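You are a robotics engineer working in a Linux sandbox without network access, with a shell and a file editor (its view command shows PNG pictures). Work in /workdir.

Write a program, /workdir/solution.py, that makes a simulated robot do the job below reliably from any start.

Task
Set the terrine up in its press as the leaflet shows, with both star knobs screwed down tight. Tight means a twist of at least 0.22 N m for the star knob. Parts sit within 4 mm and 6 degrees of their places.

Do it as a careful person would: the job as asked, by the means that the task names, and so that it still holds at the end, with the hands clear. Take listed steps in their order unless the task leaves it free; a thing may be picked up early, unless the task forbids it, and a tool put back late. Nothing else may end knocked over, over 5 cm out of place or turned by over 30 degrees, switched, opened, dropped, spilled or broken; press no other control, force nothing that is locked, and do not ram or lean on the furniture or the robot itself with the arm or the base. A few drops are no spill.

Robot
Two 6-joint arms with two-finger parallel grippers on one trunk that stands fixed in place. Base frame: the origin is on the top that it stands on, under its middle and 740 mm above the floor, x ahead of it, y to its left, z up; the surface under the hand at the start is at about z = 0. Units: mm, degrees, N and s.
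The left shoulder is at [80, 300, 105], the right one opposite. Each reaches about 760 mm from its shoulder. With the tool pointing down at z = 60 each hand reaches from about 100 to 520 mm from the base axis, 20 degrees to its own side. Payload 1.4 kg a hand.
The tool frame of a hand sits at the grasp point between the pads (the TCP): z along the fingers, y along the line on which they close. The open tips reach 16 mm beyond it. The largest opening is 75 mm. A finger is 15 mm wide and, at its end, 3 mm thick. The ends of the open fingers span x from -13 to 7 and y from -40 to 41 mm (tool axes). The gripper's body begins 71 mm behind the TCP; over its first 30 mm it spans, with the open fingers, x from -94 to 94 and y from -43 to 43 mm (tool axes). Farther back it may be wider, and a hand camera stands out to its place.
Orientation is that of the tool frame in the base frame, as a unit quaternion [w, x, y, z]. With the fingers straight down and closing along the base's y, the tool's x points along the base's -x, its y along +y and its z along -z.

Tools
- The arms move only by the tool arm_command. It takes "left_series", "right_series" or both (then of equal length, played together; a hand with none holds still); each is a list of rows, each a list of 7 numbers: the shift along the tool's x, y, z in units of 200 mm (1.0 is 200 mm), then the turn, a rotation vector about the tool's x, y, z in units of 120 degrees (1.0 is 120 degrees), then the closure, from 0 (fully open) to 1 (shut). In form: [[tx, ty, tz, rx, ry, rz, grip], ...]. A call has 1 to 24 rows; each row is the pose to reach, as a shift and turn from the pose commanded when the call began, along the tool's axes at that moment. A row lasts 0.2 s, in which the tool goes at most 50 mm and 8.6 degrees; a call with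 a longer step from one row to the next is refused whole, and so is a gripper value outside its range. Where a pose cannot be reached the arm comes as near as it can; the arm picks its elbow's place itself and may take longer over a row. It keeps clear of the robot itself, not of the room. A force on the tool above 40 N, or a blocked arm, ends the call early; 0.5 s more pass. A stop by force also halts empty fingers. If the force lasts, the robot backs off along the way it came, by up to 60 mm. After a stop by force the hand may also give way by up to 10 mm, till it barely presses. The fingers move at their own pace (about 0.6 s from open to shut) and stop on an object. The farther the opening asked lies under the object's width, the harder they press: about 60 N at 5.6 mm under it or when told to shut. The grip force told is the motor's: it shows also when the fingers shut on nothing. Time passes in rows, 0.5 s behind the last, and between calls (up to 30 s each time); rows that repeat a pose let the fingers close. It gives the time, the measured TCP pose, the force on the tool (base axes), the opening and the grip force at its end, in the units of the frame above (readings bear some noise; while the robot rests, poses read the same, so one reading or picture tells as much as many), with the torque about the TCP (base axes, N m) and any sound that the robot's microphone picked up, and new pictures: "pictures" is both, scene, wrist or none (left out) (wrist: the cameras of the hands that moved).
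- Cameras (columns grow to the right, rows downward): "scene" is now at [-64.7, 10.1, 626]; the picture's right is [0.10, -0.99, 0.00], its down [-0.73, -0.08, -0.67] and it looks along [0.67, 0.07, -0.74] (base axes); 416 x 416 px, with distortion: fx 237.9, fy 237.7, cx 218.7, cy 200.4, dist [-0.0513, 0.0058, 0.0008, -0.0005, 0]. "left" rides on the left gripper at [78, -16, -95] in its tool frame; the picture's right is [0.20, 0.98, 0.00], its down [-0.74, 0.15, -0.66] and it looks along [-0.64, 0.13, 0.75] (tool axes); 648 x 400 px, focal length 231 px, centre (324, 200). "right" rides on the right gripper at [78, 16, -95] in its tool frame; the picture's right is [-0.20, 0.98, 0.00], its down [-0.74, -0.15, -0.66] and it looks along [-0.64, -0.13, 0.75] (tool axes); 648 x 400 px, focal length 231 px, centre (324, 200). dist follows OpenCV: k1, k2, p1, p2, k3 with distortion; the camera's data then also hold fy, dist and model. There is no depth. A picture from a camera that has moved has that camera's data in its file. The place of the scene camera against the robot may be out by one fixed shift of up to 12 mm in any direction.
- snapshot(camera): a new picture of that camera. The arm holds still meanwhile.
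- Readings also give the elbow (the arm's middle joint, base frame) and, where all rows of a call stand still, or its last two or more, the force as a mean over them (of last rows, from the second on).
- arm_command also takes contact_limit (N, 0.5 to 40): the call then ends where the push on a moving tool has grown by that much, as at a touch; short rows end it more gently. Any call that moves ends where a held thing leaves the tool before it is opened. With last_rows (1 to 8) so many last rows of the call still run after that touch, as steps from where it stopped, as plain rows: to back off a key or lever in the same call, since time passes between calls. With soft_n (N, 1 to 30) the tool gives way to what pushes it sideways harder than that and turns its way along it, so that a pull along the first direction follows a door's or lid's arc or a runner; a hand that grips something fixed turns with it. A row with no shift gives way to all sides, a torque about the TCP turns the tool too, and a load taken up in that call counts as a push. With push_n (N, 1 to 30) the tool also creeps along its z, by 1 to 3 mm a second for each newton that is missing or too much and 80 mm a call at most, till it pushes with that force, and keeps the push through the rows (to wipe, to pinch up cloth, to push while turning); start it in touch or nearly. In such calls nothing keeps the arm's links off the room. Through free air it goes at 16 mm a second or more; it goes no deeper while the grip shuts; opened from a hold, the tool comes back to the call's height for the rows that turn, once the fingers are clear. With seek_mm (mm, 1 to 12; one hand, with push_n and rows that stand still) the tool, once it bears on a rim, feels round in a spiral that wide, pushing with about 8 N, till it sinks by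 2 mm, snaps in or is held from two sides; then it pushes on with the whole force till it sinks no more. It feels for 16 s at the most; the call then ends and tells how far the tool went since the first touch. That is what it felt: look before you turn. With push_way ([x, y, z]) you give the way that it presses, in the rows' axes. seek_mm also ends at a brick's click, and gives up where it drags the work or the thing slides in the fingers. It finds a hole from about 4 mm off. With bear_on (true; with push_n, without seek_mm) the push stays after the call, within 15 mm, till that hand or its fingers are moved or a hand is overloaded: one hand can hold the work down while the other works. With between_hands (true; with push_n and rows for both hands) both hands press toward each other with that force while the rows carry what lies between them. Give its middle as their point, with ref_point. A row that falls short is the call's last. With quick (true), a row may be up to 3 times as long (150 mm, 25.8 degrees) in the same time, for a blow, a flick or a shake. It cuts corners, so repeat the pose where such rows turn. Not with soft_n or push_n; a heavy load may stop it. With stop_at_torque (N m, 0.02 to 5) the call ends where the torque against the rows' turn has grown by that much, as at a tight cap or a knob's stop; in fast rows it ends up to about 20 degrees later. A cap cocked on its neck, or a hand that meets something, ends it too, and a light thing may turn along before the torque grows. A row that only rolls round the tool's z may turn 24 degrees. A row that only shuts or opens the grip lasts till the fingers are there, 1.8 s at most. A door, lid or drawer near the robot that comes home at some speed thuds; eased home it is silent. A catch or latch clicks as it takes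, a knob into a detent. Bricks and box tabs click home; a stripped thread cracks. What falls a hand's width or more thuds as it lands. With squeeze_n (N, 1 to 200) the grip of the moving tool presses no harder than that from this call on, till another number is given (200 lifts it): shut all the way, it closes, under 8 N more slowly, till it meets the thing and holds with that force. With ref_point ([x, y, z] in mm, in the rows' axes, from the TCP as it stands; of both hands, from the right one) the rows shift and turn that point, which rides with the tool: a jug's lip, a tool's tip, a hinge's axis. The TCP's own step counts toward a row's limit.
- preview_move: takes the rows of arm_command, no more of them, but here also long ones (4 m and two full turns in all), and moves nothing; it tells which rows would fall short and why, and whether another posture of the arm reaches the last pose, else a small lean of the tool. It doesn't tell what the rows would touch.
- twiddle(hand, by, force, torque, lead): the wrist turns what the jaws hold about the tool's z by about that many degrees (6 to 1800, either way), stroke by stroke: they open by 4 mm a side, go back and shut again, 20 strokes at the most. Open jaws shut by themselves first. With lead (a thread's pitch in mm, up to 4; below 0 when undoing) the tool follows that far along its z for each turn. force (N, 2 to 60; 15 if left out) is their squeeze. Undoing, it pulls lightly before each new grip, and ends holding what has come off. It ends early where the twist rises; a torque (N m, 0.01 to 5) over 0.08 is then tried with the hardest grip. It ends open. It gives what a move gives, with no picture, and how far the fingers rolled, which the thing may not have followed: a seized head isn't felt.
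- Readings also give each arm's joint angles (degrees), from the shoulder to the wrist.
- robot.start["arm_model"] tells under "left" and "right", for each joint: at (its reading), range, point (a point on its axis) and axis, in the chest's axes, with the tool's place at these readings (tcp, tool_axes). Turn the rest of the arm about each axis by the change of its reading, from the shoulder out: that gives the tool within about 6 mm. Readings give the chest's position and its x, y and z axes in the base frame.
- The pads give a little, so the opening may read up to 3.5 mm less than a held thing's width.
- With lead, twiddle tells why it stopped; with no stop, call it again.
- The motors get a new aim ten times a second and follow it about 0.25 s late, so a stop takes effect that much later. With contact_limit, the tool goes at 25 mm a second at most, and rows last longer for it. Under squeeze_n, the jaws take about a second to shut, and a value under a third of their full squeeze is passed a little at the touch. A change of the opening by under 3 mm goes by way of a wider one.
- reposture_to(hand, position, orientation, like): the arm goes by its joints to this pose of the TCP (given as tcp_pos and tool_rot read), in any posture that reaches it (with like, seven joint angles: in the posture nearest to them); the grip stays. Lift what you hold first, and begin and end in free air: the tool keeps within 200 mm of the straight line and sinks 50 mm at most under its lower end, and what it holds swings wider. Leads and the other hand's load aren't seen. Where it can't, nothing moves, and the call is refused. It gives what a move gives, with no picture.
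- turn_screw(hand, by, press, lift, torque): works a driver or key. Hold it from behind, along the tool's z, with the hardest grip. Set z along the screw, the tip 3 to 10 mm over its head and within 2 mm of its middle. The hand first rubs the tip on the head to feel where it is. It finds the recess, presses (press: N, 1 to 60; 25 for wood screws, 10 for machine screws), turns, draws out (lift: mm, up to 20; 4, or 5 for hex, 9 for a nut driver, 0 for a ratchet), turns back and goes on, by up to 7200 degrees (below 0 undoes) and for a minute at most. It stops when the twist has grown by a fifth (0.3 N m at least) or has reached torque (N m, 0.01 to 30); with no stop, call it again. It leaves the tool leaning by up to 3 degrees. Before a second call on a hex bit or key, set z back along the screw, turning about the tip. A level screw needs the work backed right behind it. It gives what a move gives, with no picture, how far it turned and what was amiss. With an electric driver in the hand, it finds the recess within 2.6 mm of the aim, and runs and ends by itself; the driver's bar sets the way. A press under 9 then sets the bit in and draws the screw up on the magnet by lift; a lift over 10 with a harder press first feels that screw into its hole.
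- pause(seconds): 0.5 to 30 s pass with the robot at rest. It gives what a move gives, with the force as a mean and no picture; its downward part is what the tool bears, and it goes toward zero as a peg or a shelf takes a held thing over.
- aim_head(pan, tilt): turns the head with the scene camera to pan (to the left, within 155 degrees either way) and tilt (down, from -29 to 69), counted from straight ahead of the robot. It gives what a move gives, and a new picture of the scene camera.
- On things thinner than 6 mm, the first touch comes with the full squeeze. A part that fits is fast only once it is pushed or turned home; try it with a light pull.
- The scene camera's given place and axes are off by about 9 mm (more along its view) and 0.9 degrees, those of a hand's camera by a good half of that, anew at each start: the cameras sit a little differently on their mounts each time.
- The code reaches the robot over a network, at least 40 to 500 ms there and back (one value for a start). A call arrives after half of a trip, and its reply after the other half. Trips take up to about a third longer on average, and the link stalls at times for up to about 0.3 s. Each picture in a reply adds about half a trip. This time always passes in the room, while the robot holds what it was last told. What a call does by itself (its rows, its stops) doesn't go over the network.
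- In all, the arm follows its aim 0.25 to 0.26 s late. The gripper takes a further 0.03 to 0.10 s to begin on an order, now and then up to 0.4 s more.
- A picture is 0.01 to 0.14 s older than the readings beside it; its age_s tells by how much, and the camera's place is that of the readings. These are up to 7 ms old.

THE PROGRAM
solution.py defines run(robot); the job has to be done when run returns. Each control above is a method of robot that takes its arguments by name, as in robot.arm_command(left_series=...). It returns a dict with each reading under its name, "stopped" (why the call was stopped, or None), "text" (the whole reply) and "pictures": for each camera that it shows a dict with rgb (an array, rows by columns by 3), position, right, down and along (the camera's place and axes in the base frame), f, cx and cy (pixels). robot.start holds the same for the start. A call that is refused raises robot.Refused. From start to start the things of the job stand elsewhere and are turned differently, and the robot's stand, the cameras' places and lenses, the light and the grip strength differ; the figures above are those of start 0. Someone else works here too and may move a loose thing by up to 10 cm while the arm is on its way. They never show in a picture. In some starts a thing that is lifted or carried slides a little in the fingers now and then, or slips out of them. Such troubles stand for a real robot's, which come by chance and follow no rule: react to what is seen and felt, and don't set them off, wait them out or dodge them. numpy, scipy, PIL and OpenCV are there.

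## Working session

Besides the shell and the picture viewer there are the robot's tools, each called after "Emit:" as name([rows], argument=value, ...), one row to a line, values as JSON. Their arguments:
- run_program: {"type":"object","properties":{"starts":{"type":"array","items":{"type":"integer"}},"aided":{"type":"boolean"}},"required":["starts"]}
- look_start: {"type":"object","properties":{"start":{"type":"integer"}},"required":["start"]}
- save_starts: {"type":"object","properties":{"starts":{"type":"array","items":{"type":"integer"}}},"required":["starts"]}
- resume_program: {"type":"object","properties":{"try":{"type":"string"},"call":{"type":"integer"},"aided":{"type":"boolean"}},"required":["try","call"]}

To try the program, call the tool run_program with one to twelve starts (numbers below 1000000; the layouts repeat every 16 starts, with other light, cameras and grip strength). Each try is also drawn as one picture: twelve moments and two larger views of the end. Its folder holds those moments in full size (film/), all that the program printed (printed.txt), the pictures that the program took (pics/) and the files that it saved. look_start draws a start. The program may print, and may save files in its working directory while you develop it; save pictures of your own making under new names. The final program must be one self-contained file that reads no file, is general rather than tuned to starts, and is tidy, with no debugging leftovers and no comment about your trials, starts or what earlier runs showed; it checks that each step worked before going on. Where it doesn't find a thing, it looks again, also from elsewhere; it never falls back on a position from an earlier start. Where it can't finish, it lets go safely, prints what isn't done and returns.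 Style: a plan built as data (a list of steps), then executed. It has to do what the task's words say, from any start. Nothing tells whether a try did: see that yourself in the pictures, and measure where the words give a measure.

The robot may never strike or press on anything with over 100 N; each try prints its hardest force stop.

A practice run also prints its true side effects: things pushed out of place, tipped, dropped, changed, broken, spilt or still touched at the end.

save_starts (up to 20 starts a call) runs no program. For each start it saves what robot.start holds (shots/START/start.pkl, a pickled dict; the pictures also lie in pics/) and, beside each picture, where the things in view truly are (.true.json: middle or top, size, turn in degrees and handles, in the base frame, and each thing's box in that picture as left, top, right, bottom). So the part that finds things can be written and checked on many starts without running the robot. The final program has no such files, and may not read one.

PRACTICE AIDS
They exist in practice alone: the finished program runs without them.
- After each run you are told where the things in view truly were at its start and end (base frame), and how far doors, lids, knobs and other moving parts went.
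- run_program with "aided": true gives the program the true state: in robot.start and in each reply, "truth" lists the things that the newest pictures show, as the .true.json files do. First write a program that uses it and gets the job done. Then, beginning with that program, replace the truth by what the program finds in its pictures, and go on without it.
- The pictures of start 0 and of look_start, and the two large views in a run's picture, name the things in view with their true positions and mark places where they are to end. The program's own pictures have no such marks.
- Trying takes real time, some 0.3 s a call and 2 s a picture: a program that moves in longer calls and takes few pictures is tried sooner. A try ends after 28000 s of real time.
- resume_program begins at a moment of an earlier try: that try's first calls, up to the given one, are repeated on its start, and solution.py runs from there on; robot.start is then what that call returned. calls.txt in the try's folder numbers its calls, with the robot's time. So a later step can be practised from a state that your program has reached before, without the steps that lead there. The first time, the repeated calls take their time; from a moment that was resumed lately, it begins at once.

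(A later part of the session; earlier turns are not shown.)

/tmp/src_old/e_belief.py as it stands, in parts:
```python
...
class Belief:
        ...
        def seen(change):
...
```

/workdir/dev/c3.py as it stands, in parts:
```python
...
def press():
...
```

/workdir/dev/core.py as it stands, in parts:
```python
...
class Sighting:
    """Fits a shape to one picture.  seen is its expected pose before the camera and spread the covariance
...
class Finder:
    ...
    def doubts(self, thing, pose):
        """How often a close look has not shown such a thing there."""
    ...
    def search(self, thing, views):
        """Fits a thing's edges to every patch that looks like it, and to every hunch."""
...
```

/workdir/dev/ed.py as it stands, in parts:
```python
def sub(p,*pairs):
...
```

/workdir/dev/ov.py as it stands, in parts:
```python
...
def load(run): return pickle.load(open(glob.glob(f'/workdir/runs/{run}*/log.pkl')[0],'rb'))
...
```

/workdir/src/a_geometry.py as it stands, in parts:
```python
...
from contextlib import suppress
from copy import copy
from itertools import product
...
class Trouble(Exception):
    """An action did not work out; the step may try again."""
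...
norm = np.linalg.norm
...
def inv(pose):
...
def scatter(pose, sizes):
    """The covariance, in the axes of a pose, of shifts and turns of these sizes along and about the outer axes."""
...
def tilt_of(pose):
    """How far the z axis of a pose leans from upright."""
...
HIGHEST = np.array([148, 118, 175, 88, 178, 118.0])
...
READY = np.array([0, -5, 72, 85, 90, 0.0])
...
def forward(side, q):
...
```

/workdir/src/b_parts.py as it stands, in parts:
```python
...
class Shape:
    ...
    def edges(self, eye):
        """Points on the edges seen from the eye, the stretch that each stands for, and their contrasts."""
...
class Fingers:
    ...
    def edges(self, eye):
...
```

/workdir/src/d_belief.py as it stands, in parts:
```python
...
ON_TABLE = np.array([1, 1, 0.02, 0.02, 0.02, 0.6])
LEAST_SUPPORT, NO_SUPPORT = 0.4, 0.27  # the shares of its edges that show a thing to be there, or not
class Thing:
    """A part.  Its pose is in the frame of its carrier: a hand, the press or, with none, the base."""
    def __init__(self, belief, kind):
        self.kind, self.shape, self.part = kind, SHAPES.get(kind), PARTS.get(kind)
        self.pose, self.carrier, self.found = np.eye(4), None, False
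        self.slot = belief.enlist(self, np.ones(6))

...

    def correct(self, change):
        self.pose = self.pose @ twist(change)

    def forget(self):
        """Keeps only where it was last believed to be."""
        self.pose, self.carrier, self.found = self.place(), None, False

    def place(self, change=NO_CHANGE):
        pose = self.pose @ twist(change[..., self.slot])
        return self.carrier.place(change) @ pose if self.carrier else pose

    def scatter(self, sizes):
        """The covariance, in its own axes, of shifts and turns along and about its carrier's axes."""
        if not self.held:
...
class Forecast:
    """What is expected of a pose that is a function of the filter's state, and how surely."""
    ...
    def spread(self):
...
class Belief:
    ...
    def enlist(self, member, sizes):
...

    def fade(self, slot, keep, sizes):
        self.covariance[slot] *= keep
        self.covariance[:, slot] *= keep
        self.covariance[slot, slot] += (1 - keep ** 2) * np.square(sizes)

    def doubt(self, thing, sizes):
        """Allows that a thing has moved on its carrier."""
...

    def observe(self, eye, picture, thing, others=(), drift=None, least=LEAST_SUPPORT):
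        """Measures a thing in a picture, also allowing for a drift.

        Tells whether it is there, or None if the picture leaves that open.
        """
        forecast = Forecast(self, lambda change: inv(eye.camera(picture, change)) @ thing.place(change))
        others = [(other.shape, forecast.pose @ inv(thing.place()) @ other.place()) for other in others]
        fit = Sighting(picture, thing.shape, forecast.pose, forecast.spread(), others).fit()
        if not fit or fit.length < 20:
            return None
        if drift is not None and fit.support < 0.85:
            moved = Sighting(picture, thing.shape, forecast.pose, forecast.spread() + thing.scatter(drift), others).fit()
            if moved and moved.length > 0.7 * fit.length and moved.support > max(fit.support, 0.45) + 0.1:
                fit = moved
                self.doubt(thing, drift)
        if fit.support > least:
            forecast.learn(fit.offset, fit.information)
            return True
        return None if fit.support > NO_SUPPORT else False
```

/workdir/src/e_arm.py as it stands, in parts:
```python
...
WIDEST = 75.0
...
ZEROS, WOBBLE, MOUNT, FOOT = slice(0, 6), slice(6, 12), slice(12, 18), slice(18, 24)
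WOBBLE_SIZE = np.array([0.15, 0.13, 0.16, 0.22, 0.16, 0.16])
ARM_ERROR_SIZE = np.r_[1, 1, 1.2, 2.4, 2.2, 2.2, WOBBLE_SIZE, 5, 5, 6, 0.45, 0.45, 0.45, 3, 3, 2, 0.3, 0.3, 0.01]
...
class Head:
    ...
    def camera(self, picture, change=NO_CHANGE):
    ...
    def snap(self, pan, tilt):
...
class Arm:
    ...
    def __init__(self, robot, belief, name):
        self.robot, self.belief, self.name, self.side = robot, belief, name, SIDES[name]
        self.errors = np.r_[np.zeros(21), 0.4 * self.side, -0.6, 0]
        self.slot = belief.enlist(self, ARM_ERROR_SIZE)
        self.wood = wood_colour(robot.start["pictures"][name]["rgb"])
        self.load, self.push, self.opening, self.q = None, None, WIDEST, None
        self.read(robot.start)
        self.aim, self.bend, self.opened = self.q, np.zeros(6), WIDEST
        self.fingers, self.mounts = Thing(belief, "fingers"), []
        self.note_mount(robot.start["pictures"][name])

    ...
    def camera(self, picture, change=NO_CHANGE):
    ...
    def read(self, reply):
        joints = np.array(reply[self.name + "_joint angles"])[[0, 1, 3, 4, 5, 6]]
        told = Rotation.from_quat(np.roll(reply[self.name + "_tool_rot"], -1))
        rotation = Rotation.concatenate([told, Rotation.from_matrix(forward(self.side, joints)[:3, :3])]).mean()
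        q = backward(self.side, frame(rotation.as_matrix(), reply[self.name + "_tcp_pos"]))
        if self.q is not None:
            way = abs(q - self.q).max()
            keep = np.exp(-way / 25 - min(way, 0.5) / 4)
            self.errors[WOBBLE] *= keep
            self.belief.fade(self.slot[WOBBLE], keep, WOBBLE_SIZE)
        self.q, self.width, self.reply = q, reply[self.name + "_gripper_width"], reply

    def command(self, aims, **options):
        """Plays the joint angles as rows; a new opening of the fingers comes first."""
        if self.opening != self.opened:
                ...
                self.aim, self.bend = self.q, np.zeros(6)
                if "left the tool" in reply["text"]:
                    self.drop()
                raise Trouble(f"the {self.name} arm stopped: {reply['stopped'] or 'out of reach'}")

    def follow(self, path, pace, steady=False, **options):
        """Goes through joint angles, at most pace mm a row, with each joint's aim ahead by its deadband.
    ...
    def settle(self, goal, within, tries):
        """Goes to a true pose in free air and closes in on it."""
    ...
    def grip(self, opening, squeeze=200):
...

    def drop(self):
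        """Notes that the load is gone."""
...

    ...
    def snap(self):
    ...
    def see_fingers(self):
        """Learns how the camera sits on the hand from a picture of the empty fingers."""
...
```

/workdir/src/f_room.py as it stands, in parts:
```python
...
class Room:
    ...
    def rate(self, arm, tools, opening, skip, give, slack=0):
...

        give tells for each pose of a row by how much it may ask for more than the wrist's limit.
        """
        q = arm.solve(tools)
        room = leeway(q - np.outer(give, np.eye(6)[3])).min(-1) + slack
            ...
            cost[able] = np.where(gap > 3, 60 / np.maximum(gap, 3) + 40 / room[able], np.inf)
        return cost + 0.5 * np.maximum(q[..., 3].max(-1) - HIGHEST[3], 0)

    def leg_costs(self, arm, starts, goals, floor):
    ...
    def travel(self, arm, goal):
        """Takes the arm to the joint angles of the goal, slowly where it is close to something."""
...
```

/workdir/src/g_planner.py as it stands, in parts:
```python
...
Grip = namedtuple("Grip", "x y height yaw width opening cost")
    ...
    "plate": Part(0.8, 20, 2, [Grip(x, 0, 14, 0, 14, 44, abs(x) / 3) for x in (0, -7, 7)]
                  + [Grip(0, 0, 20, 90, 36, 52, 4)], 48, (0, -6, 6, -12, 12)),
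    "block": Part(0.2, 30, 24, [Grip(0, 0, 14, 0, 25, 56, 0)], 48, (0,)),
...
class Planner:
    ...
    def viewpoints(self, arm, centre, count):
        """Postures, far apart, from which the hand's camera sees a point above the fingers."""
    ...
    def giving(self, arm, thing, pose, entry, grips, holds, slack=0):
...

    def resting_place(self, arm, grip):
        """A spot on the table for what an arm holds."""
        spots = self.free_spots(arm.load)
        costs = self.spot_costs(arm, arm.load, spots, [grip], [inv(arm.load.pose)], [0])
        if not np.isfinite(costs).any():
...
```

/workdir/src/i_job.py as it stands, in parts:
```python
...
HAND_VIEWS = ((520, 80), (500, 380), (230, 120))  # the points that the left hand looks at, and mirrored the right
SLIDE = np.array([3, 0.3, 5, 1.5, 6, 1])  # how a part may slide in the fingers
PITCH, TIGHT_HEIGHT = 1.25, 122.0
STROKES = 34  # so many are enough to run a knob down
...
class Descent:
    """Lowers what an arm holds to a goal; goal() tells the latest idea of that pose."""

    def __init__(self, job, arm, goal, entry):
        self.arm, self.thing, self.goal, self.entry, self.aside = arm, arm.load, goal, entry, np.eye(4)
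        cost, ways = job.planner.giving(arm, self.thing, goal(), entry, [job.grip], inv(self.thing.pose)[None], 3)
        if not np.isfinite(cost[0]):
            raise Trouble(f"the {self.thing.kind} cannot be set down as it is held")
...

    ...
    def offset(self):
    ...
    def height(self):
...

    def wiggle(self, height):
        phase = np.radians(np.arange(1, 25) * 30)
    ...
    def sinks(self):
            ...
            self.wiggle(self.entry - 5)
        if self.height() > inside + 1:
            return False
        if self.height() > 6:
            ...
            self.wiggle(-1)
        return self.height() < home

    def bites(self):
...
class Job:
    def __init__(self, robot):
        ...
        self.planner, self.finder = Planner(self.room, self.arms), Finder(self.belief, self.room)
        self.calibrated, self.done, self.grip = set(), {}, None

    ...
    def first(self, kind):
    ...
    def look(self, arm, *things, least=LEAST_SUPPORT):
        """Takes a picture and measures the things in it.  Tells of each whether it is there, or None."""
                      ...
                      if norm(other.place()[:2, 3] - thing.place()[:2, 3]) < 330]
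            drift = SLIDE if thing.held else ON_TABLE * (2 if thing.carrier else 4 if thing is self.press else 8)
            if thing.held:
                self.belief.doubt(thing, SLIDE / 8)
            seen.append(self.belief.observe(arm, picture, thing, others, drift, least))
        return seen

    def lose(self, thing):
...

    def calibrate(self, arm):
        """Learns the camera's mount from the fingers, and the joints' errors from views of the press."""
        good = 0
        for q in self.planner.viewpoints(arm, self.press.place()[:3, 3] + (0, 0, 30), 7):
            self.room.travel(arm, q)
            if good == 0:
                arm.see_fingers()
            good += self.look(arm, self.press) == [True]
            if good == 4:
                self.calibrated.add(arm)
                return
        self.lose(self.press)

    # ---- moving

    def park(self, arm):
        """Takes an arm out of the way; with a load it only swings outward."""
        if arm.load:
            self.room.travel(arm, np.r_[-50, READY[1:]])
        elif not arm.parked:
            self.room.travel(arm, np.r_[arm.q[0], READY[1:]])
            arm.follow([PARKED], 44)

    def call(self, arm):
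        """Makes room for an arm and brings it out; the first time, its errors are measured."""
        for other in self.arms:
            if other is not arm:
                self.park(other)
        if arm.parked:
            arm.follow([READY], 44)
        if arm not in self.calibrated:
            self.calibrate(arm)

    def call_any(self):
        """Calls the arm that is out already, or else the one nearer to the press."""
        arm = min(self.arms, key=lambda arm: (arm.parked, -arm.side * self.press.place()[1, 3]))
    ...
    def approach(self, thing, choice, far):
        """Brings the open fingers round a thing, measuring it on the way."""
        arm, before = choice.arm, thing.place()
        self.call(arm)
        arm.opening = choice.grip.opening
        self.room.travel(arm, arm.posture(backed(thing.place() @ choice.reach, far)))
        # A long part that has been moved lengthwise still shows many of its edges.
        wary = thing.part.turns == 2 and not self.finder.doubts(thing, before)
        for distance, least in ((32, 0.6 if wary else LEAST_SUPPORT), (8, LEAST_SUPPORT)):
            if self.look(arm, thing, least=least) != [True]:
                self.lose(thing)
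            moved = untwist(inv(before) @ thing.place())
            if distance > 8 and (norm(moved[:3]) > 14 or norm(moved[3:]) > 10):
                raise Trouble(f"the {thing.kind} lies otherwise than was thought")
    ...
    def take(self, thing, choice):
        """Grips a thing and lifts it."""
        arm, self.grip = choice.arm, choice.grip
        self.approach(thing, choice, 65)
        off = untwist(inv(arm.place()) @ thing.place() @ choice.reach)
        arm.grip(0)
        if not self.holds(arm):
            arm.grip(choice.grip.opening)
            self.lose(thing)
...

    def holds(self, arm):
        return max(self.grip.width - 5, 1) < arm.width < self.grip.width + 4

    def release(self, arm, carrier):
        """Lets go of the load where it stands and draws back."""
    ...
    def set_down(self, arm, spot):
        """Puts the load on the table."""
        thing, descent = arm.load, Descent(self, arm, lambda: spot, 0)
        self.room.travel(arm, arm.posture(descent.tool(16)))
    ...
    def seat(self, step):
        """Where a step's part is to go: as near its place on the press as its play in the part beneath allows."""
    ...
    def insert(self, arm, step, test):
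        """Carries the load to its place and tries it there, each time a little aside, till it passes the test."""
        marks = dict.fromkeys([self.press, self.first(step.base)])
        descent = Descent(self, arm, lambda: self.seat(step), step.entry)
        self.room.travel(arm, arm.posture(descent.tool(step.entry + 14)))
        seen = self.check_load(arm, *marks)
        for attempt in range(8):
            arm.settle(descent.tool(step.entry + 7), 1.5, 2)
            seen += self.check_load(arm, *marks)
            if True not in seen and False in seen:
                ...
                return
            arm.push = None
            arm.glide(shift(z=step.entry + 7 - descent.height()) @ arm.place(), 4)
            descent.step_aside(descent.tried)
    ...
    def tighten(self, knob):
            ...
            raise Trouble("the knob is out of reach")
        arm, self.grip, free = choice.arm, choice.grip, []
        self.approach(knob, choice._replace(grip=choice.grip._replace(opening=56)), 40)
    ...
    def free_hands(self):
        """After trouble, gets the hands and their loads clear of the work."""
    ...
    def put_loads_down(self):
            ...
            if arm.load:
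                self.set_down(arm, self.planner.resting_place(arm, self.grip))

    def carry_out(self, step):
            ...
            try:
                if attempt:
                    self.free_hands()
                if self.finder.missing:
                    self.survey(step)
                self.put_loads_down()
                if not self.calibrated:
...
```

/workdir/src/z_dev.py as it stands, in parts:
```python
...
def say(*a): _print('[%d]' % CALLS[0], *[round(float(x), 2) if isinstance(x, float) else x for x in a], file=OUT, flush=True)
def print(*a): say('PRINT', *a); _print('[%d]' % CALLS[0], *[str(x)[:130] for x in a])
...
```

```bash
cd /workdir; python3 - <<'E'
import glob,re,numpy as np
V=[]
for f in sorted(glob.glob('/workdir/runs/01[458]_*/say.txt')):
    kind=None
    for l in open(f):
        m=re.search(r'obs \w+ (\w+)\* ',l)
        if m: kind=m[1]
        m=re.search(r'mv (place|fasten).release.relax \[(.*?)\]',l)
        if m:
            v=np.array(m[2].split(),float);V.append((np.hypot(*v[:2]),kind,f[14:25],v))
V.sort(key=lambda t:-t[0])
for v in V[:10]: print(v)
print(len(V))
E
cd dev; cat > /tmp/e.py <<'E'
from ed import sub
sub('d_belief.py',
('import' if False else '''        self.pose, self.carrier, self.found = np.eye(4), None, False
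''','''        self.pose, self.carrier, self.found, self.support = np.eye(4), None, False, 0
'''),
('''    def fade(self, slot, keep, sizes):''','''    def backup(self):
        return deepcopy((self.covariance, [{name: value for name, value in vars(member).items()
                                            if name in ("errors", "pose")} for member in self.members]))

    def restore(self, backup):
        self.covariance, estimates = deepcopy(backup)
        for member, estimate in zip(self.members, estimates):
            vars(member).update(estimate)

    def fade(self, slot, keep, sizes):'''),
(('    def observe(self',None),'''    def observe(self, eye, picture, thing, others=(), drifts=(), least=LEAST_SUPPORT):
        """Measures a thing in a picture; it may have drifted in one of the given ways.

        Tells whether it is there, or None if the picture leaves that open.
        """
        forecast = Forecast(self, lambda change: inv(eye.camera(picture, change)) @ thing.place(change))
        others = [(other.shape, forecast.pose @ inv(thing.place()) @ other.place()) for other in others]

        def fit_after(drift):
            return Sighting(picture, thing.shape, forecast.pose, forecast.spread() + thing.scatter(drift), others).fit()

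        thing.support, drift = 0, np.zeros(6)
        fit = fit_after(drift)
        if not fit or fit.length < 20:
            return None
        for sizes in drifts:
            moved = fit.support < 0.85 and fit_after(sizes)
            if moved and moved.length > 0.7 * fit.length and moved.support > max(fit.support, 0.45) + 0.1:
                fit, drift = moved, sizes
        thing.support = fit.support
        if fit.support > least:
            self.doubt(thing, drift)
            forecast.learn(fit.offset, fit.information)
            return True
        return None if fit.support > NO_SUPPORT else False
'''))
sub('a_geometry.py',('from copy import copy','from copy import copy, deepcopy'))
sub('e_arm.py',
('''        self.errors = np.r_[np.zeros(21), 0.4 * self.side, -0.6, 0]
        self.slot = belief.enlist(self, ARM_ERROR_SIZE)
''','''        self.slot = belief.enlist(self, ARM_ERROR_SIZE)
        self.unlearn()
'''),
('''        self.aim, self.bend, self.opened = self.q, np.zeros(6), WIDEST
        self.fingers, self.mounts = Thing(belief, "fingers"), []
''','''        self.aim, self.bend, self.opened, self.adrift = self.q, np.zeros(6), WIDEST, False
        self.fingers, self.mounts, self.barred = Thing(belief, "fingers"), [], []
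'''),
('''    def correct(self, change):
        self.errors += change

    def foot(''','''    def correct(self, change):
        self.errors += change

    def unlearn(self):
        self.errors = np.r_[np.zeros(21), 0.4 * self.side, -0.6, 0]
        self.belief.fade(self.slot, 0, ARM_ERROR_SIZE)

    def wobble(self, keep):
        """The joints' passing errors change; this share of them stays."""
        self.errors[WOBBLE] *= keep
        self.belief.fade(self.slot[WOBBLE], keep, WOBBLE_SIZE)

    def foot('''),
('''            keep = np.exp(-way / 25 - min(way, 0.5) / 4)
            self.errors[WOBBLE] *= keep
            self.belief.fade(self.slot[WOBBLE], keep, WOBBLE_SIZE)
''','''            self.wobble(np.exp(-way / 25 - min(way, 0.5) / 4))
'''),
('''                if "left the tool" in reply["text"]:
                    self.drop()
                raise Trouble(f"the {self.name} arm stopped: {reply['stopped'] or 'out of reach'}")
''','''                if not reply["stopped"]:
                    self.barred.append(self.q)
                elif "left the tool" in reply["stopped"]:
                    self.drop()
                raise Trouble(f"the {self.name} arm stopped: {reply['stopped'] or 'out of reach'}")

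    def take_aim(self):
        """A stop leaves open what the robot is aiming at; a move to a given pose settles that.  For free air only."""
        tool = forward(self.side, self.aim)
        with suppress(self.robot.Refused):
            self.read(self.robot.reposture_to(
                hand=self.name, position=tool[:3, 3].tolist(), like=np.insert(self.aim, 2, 0).tolist(),
                orientation=np.roll(Rotation.from_matrix(tool[:3, :3]).as_quat(), 1).tolist()))
        self.adrift = False
'''))
sub('f_room.py',
('''        return cost + 0.5 * np.maximum(q[..., 3].max(-1) - HIGHEST[3], 0)
''','''        for barred in arm.barred:
            cost += 30 * (abs(q - barred).max(-1) < 15).any(-1)
        return cost + 0.5 * np.maximum(q[..., 3].max(-1) - HIGHEST[3], 0)
'''),
('''        give tells for each pose of a row by how much it may ask for more than the wrist's limit.
''','''        give tells for each pose of a row by how much it may ask for more than the wrist's limit.
        Postures at which the arm has once fallen short are shunned.
'''))
sub('g_planner.py',('[Grip(0, 0, 20, 90, 36, 52, 4)]','[Grip(0, 0, 20, 90, 36, 52, 10)]'))
sub('i_job.py',
('''SLIDE = np.array([3, 0.3, 5, 1.5, 6, 1])  # how a part may slide in the fingers
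''','''# How a part may move in the fingers: it slides a little, it swings, or it was gripped far from its middle.
SLIDES = np.array([(3, 0.3, 5, 1.5, 6, 1), (6, 0.3, 6, 1.5, 18, 1), (40, 0.3, 2, 1, 2, 0.5)])
'''),
('''        cost, ways = job.planner.giving(arm, self.thing, goal(), entry, [job.grip], inv(self.thing.pose)[None], 3)
''','''        cost, ways = planner.giving(arm, self.thing, goal(), entry, [arm.grasp.grip], inv(self.thing.pose)[None], 3)
'''),
('def __init__(self, job, arm, goal, entry):','def __init__(self, planner, arm, goal, entry):'),
('Descent(self, arm, lambda: spot, 0)','Descent(self.planner, arm, lambda: spot, 0)'),
('Descent(self, arm, lambda: self.seat(step), step.entry)','Descent(self.planner, arm, lambda: self.seat(step), step.entry)'),
('''    def wiggle(self, height):''','''    def beside(self):
        return norm(self.offset()[:2, 3]) > 7

    def wiggle(self, height):'''),
('''        if self.height() > inside + 1:
''','''        if self.height() > inside + 1 or self.beside():
'''),
('''        return self.height() < home
''','''        return self.height() < home and not self.beside()
'''),
('self.calibrated, self.done, self.grip = set(), {}, None','self.calibrated, self.done = set(), {}'),
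('''            drift = SLIDE if thing.held else ON_TABLE * (2 if thing.carrier else 4 if thing is self.press else 8)
            if thing.held:
                self.belief.doubt(thing, SLIDE / 8)
            seen.append(self.belief.observe(arm, picture, thing, others, drift, least))
''','''            drifts = SLIDES if thing.held else [ON_TABLE * (2 if thing.carrier else 4 if thing is self.press else 8)]
            if thing.held:
                self.belief.doubt(thing, SLIDES[0] / 8)
            seen.append(self.belief.observe(arm, picture, thing, others, drifts, least))
'''),
(('    def calibrate(self, arm):','    # ---- moving'),'''    def calibrate(self, arm):
        """Learns the camera's mount from the fingers, and the joints' errors from views of the press.

        A misfit in the first picture would mislead all later ones, so each picture is tried as the first.
        """
        def learn(order):
            self.belief.restore(naive)
            supports = []
            for picture in order:
                self.belief.observe(arm, picture, self.press, self.finder.others(self.press))
                supports.append(self.press.support)
                arm.wobble(0)
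            return np.array(supports), self.belief.backup()

        pictures = []
        arm.unlearn()
        self.belief.doubt(self.press, ON_TABLE)
        for q in self.planner.viewpoints(arm, self.press.place()[:3, 3] + (0, 0, 30), 7):
            self.room.travel(arm, q)
            if not pictures:
                arm.see_fingers()
                naive = self.belief.backup()
            pictures.append(arm.snap())
            supports, best = max((learn(pictures[i:] + pictures[:i]) for i in range(len(pictures))),
                                 key=lambda outcome: outcome[0].sum())
            self.belief.restore(best)
            if (supports > 0.47).sum() >= 4:
                self.calibrated.add(arm)
                return
        self.lose(self.press)

'''),
('''        if arm.parked:
            arm.follow([READY], 44)
        if arm not in self.calibrated:''','''        if arm.parked:
            arm.follow([READY], 44)
        elif arm.adrift:
            self.room.travel(arm, np.r_[np.clip(arm.q[0], -120, 120), READY[1:]])
        if arm.adrift:
            arm.take_aim()
        if arm not in self.calibrated:'''),
(('''        # A long part that has been moved lengthwise''','''            moved = untwist'''),'''        # A long part that has been moved lengthwise still shows many of its edges.
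        wary = thing.part.turns == 2 and not self.finder.doubts(thing, before)
        for distance in (32, 8):
            least = (0.6 if distance > 8 else thing.support - 0.22) if wary else 0
            if self.look(arm, thing, least=max(least, LEAST_SUPPORT)) != [True]:
                self.lose(thing)
'''),
('''        arm, self.grip = choice.arm, choice.grip
        self.approach(thing, choice, 65)''','''        arm = choice.arm
        self.approach(thing, choice, 65)'''),
('''        arm, before = choice.arm, thing.place()
        self.call(arm)
        arm.opening = choice.grip.opening
''','''        arm, before = choice.arm, thing.place()
        self.call(arm)
        arm.grasp, arm.opening = choice, choice.grip.opening
'''),
('''        if not self.holds(arm):
            arm.grip(choice.grip.opening)''','''        if not arm.holds():
            arm.grip(choice.grip.opening)'''),
('''        if not self.holds(arm):
            arm.drop()''','''        if not arm.holds():
            arm.drop()'''),
('''    def holds(self, arm):
        return max(self.grip.width - 5, 1) < arm.width < self.grip.width + 4

''',''),
('''        for attempt in range(8):
            arm.settle(descent.tool(step.entry + 7), 1.5, 2)
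''','''        for attempt in range(5):
            slide = arm.grasp.hold @ arm.load.pose
            if norm(slide[:3, 3]) > 16 or tilt_of(slide) > 13:
                raise Trouble(f"the {step.kind} has slid in the fingers")
            arm.settle(descent.tool(step.entry + 7), 1.5, 2)
'''),
('arm, self.grip, free = choice.arm, choice.grip, []','arm, free = choice.arm, []'),
('''            if not self.holds(arm):
                self.lose(knob)''','''            if not arm.holds():
                self.lose(knob)'''),
('''            arm.push = None
            if not arm.load and arm.opening < WIDEST:''','''            arm.push, arm.adrift = None, True
            if not arm.load and arm.opening < WIDEST:'''),
('self.planner.resting_place(arm, self.grip)','self.planner.resting_place(arm)'),
('''                if attempt:
                    self.free_hands()
''','''                if attempt:
                    self.free_hands()
                if attempt % 3 == 2:
                    self.calibrated.clear()
'''),
)
sub('g_planner.py',('def resting_place(self, arm, grip):','def resting_place(self, arm):'),('spots, [grip], [inv(arm.load.pose)], [0])','spots, [arm.grasp.grip], [inv(arm.load.pose)], [0])'))
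sub('e_arm.py',
('self.load, self.push, self.opening, self.q = None, None, WIDEST, None','self.load, self.grasp, self.push, self.opening, self.q = None, None, None, WIDEST, None'),
('''    def drop(self):''','''    def holds(self):
        """Whether the fingers are as far apart as the grasp makes them."""
        return max(self.grasp.grip.width - 5, 1) < self.width < self.grasp.grip.width + 4

    def drop(self):'''))
E
/workdir/py /tmp/e.py; /workdir/mk.sh; grep -n "self.grip\b\|job.grip" ../src/* mock.py
```

```text
(np.float64(23.04821034267086), 'bar', '018_start57', array([-12.9, -19.1,   4.5,  -3.3,   2.3,   1.7]))
(np.float64(4.301162633521313), 'knob', '018_start54', array([ -1.3,  -4.1,  -1.3,  -0.7,  -0.2, -90. ]))
(np.float64(3.7), 'knob', '018_start57', array([  3.7,  -0. ,  -1.7,   0.4,  -0.6, -90.3]))
(np.float64(3.6249137920783716), 'plate', '015_start20', array([-3.3,  1.5,  1.2,  0.4,  0.7,  0.1]))
(np.float64(3.330165161069343), 'knob', '018_start56', array([  2.5,  -2.2,  -0.8,  -0.4,  -0.5, -90.1]))
(np.float64(3.2062439083762797), 'plate', '015_start26', array([-3.2,  0.2,  2.3, -0.1,  0.8,  0.4]))
(np.float64(3.1906112267087634), 'knob', '015_start20', array([  1.7,   2.7,  -1.6,   0.5,  -0.1, -90.1]))
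(np.float64(3.1622776601683795), 'knob', '015_start24', array([ -2.6,  -1.8,  -1.5,   0.1,   0.1, -90.5]))
(np.float64(3.1240998703626617), 'knob', '018_start50', array([ -2.4,  -2. ,  -2.1,   0.2,  -0.2, -90.7]))
(np.float64(3.1144823004794873), 'knob', '015_start31', array([ -0.3,   3.1,  -2.5,   0.4,   0.1, -90.2]))
167
mock.py:21:                w=75*(1-R[-1,6]);s.o[h+'_gripper_width']=w if w>0 else s.job.grip.width-0.5
```

```bash
cd /workdir; ls; ls dev runs | head -100; wc -l src/*.py; cat mk.sh; cat dev/mock.py; cat dev/mockall.sh; cat dev/smoke.py
```

```text
__pycache__
dev
mk.sh
old
pics
py
runs
shots
solution.py
src
start0
v
dev:
base.py
bias.py
c1.pkl
c1.py
c2.py
c3.pkl
c3.py
c4.py
c5.py
col.py
core.py
dims.py
e1.py
e2.py
e3.py
e4.py
ed.py
fr.py
g1.pkl
g1.py
g2.pkl
g2.py
g3.pkl
g3.py
g4.py
g5.pkl
g5.py
hq.py
ins.py
k1.py
k2.py
k3.py
k4.py
kin0.py
lay.py
mk0.pkl
mock.py
mockall.sh
mont.py
mv0.py
off.py
ov.py
reach.py
sb.py
sb2.py
sc.py
scenes.pkl
smoke.py
st.py
t1.py
t2.py
t3.py
t4.py
tb.py
tl.py
tq.py
ts.py
tw.py
vis0.py

runs:
002_start0
003_start0
004_start0
005_start0
006_start0
007_start11
007_start6
007_start9
008_start11
008_start6
008_start7
008_start9
009_start2
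009_start3
010_start2
011_start8
012_start8
013_start0
014_start0
014_start14
014_start2
014_start9
015_start16
015_start17
015_start19
015_start20
015_start21
015_start22
015_start23
015_start24
015_start26
015_start27
015_start29
015_start31
016_start32
016_start33
016_start34
016_start35
   177 src/a_geometry.py
   166 src/b_parts.py
   199 src/c_vision.py
   143 src/d_belief.py
   247 src/e_arm.py
   111 src/f_room.py
   173 src/g_planner.py
   155 src/h_survey.py
   512 src/i_job.py
    69 src/z_dev.py
  1952 total
#!/bin/bash
# mk.sh [extra files]: development build
cd /workdir/src; cat [a-i]_*.py z_dev.py "$@" > ../solution.py; cat [a-i]_*.py > ../dev/core.py; python3 -m py_compile ../solution.py
import os;os.environ['OPENBLAS_NUM_THREADS']='1'
import core,pickle,time,sys,json,glob,traceback
from core import *
np.set_printoptions(precision=1, suppress=True, linewidth=200)
NAMES = {'terrine press': 'press', 'drip tray': 'tray', 'terrine mould': 'mould', 'pressing plate': 'plate', 'bridge bar': 'bar', 'pusher block': 'block', 'star knob': 'knob'}
class Mock:
    class Refused(Exception): pass
    def __init__(s,i):
        s.start=pickle.load(open(f'/workdir/shots/{i}/start.pkl','rb'));s.o=dict(s.start);s.calls=s.rows=s.turns=0
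        s.M={h:frame(Rotation.from_quat(np.roll(s.o[h+'_tool_rot'],-1)).as_matrix(),s.o[h+'_tcp_pos']) for h in SIDES}
    def arm_command(s,**k):
        s.calls+=1
        for h in SIDES:
            if h+'_series' in k:
                R=np.array(k[h+'_series']);s.rows+=len(R);P=s.M[h]@twist(R[:,:6]*np.repeat([200,120],3));d=untwist(inv(np.concatenate([s.M[h][None],P[:-1]]))@P)
                if norm(d[:,:3],axis=1).max()>50 or norm(d[:,3:],axis=1).max()>8.6: raise s.Refused('step')
                s.M[h]=P[-1];arm=[a for a in s.job.arms if a.name==h][0]
                q=arm.q
                for qq in backward(SIDES[h],P): qq=qq-arm.sag(qq);q=np.clip(q,qq-deadband(qq),qq+deadband(qq))
                M=forward(SIDES[h],q);s.o[h+'_tcp_pos']=M[:3,3];s.o[h+'_tool_rot']=np.roll(Rotation.from_matrix(M[:3,:3]).as_quat(),1);s.o[h+'_joint angles']=np.insert(q,2,0)
                w=75*(1-R[-1,6]);s.o[h+'_gripper_width']=w if w>0 else s.job.grip.width-0.5
                s.turns+=k.get('squeeze_n',200)<50;s.o[h+'_wrist_torque']=[0,0,0.6*(s.turns%4==3)]
        return dict(s.o,stopped=None,text='')
    def aim_head(s,**k): return s.start
def layout(i):
    th={}
    for f in glob.glob(f'/workdir/shots/{i}/pics/*.true.json'):
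        for t in json.load(open(f))['things']: th[(t['name'],tuple(t['centre']))]=t
    return list(th.values())
def survey(s,step):
    for t in layout(s.i):
        if t['name'] in NAMES:
            th = next((x for x in s.things if x.kind == NAMES[t['name']] and not x.found),None)
            if th: s.belief.assume(th, shift(*t['centre'][:2],0)@turn(Z,t['yaw']), ON_TABLE)
    for th in s.things:
        if not th.found: s.belief.assume(th,shift(300,-330,0),ON_TABLE)
    if hasattr(s,'extra'): s.extra()
Job.survey=survey;Job.look=lambda s,arm,*t,**k:[True]*len(t);Arm.see_fingers=lambda s:0
_b=Descent.bites;Descent.bites=lambda s:_b(s) or True
Job.sits_well=lambda s,th,step:(setattr(th,'pose',shift(step.x,0,step.height)@turn(Z,180*round(yaw_of(th.pose)/180))),True)[1]
_s=Descent.sinks;Descent.sinks=lambda s:_s(s) or True
def wrap(cls, name, after):
    old = getattr(cls, name)
    def new(s, *a, **k):
        r = old(s, *a, **k); after(s, r, *a, **k); return r
    setattr(cls, name, new)
def tilt(c): return round(np.degrees(np.arccos(-c.reach[2,2])))
wrap(Job,'take',lambda s,r,th,c: print(th.kind,c.arm.name[0],'%.0f/%d'%(c.cost,tilt(c)),end=' | '))
wrap(Planner,'turning',lambda s,c,th: print('turn',c.arm and c.arm.name[0],'%.0f/%d'%(c.cost,c.arm and tilt(c)),end=' | '))
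wrap(Planner,'relay',lambda s,r,*a: print('relay %.0f'%r[0],end=' '))
if __name__=='__main__':
  for i in map(int,sys.argv[1:]):
    r=Mock(i);j=r.job=Job(r);j.i=i;t=time.time()
    try: j.run()
    except Exception: print(traceback.format_exc()[-700:])
    print('== start',i,'calls',r.calls,'rows',r.rows,'cpu %.0f'%(time.time()-t),flush=True)
cd /workdir/dev; (python3 mock.py 0 1 2 3 4 5 6 7 > /tmp/m1 2>&1 & python3 mock.py 8 9 10 11 12 13 14 15 > /tmp/m2 2>&1; wait; cat /tmp/m1 /tmp/m2 | uniq | cut -c1-330 | head -70)
# runs the built solution.py on a mock robot with stored head pictures and useless wrist pictures
import os;os.environ['OPENBLAS_NUM_THREADS']='1'
import sys,pickle,numpy as np,runpy
os.makedirs('/tmp/smoke',exist_ok=True);os.chdir('/tmp/smoke')
import importlib.util
sp=importlib.util.spec_from_file_location('sol','/workdir/solution.py');sol=importlib.util.module_from_spec(sp);sp.loader.exec_module(sol)
from scipy.spatial.transform import Rotation
S=pickle.load(open('/workdir/dev/scenes.pkl','rb'))['014_start0']
class Mock:
    class Refused(Exception): pass
    def __init__(s):
        s.start=pickle.load(open('/workdir/shots/0/start.pkl','rb'));s.o=dict(s.start);s.o.pop('pictures')
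        s.M={h:sol.frame(Rotation.from_quat(np.roll(s.o[h+'_tool_rot'],-1)).as_matrix(),s.o[h+'_tcp_pos']) for h in sol.SIDES};s.n=0
    def arm_command(s,**k):
        for h,side in sol.SIDES.items():
            if h+'_series' in k:
                R=np.array(k[h+'_series']);M=s.M[h]=s.M[h]@sol.twist(R[-1,:6]*np.repeat([200,120],3));q=sol.backward(side,M)
                s.o[h+'_tcp_pos']=M[:3,3];s.o[h+'_tool_rot']=np.roll(Rotation.from_matrix(M[:3,:3]).as_quat(),1);s.o[h+'_joint angles']=np.insert(q,2,0);s.o[h+'_gripper_width']=75*(1-R[-1,6])
        return dict(s.o,stopped=None,text='')
    def aim_head(s,pan,tilt): return dict(s.o,text='',pictures={'scene':S[{32:0,-32:1}.get(pan,2)]['data']})
    def snapshot(s,camera):
        d=dict(s.start['pictures'][camera]);C=s.M[camera]@sol.lens(sol.SIDES[camera]);d.update(position=C[:3,3],right=C[:3,0],down=C[:3,1],along=C[:3,2]);return dict(text='',pictures={camera:d})
sol.TRIES=2
sol.run(Mock())
```

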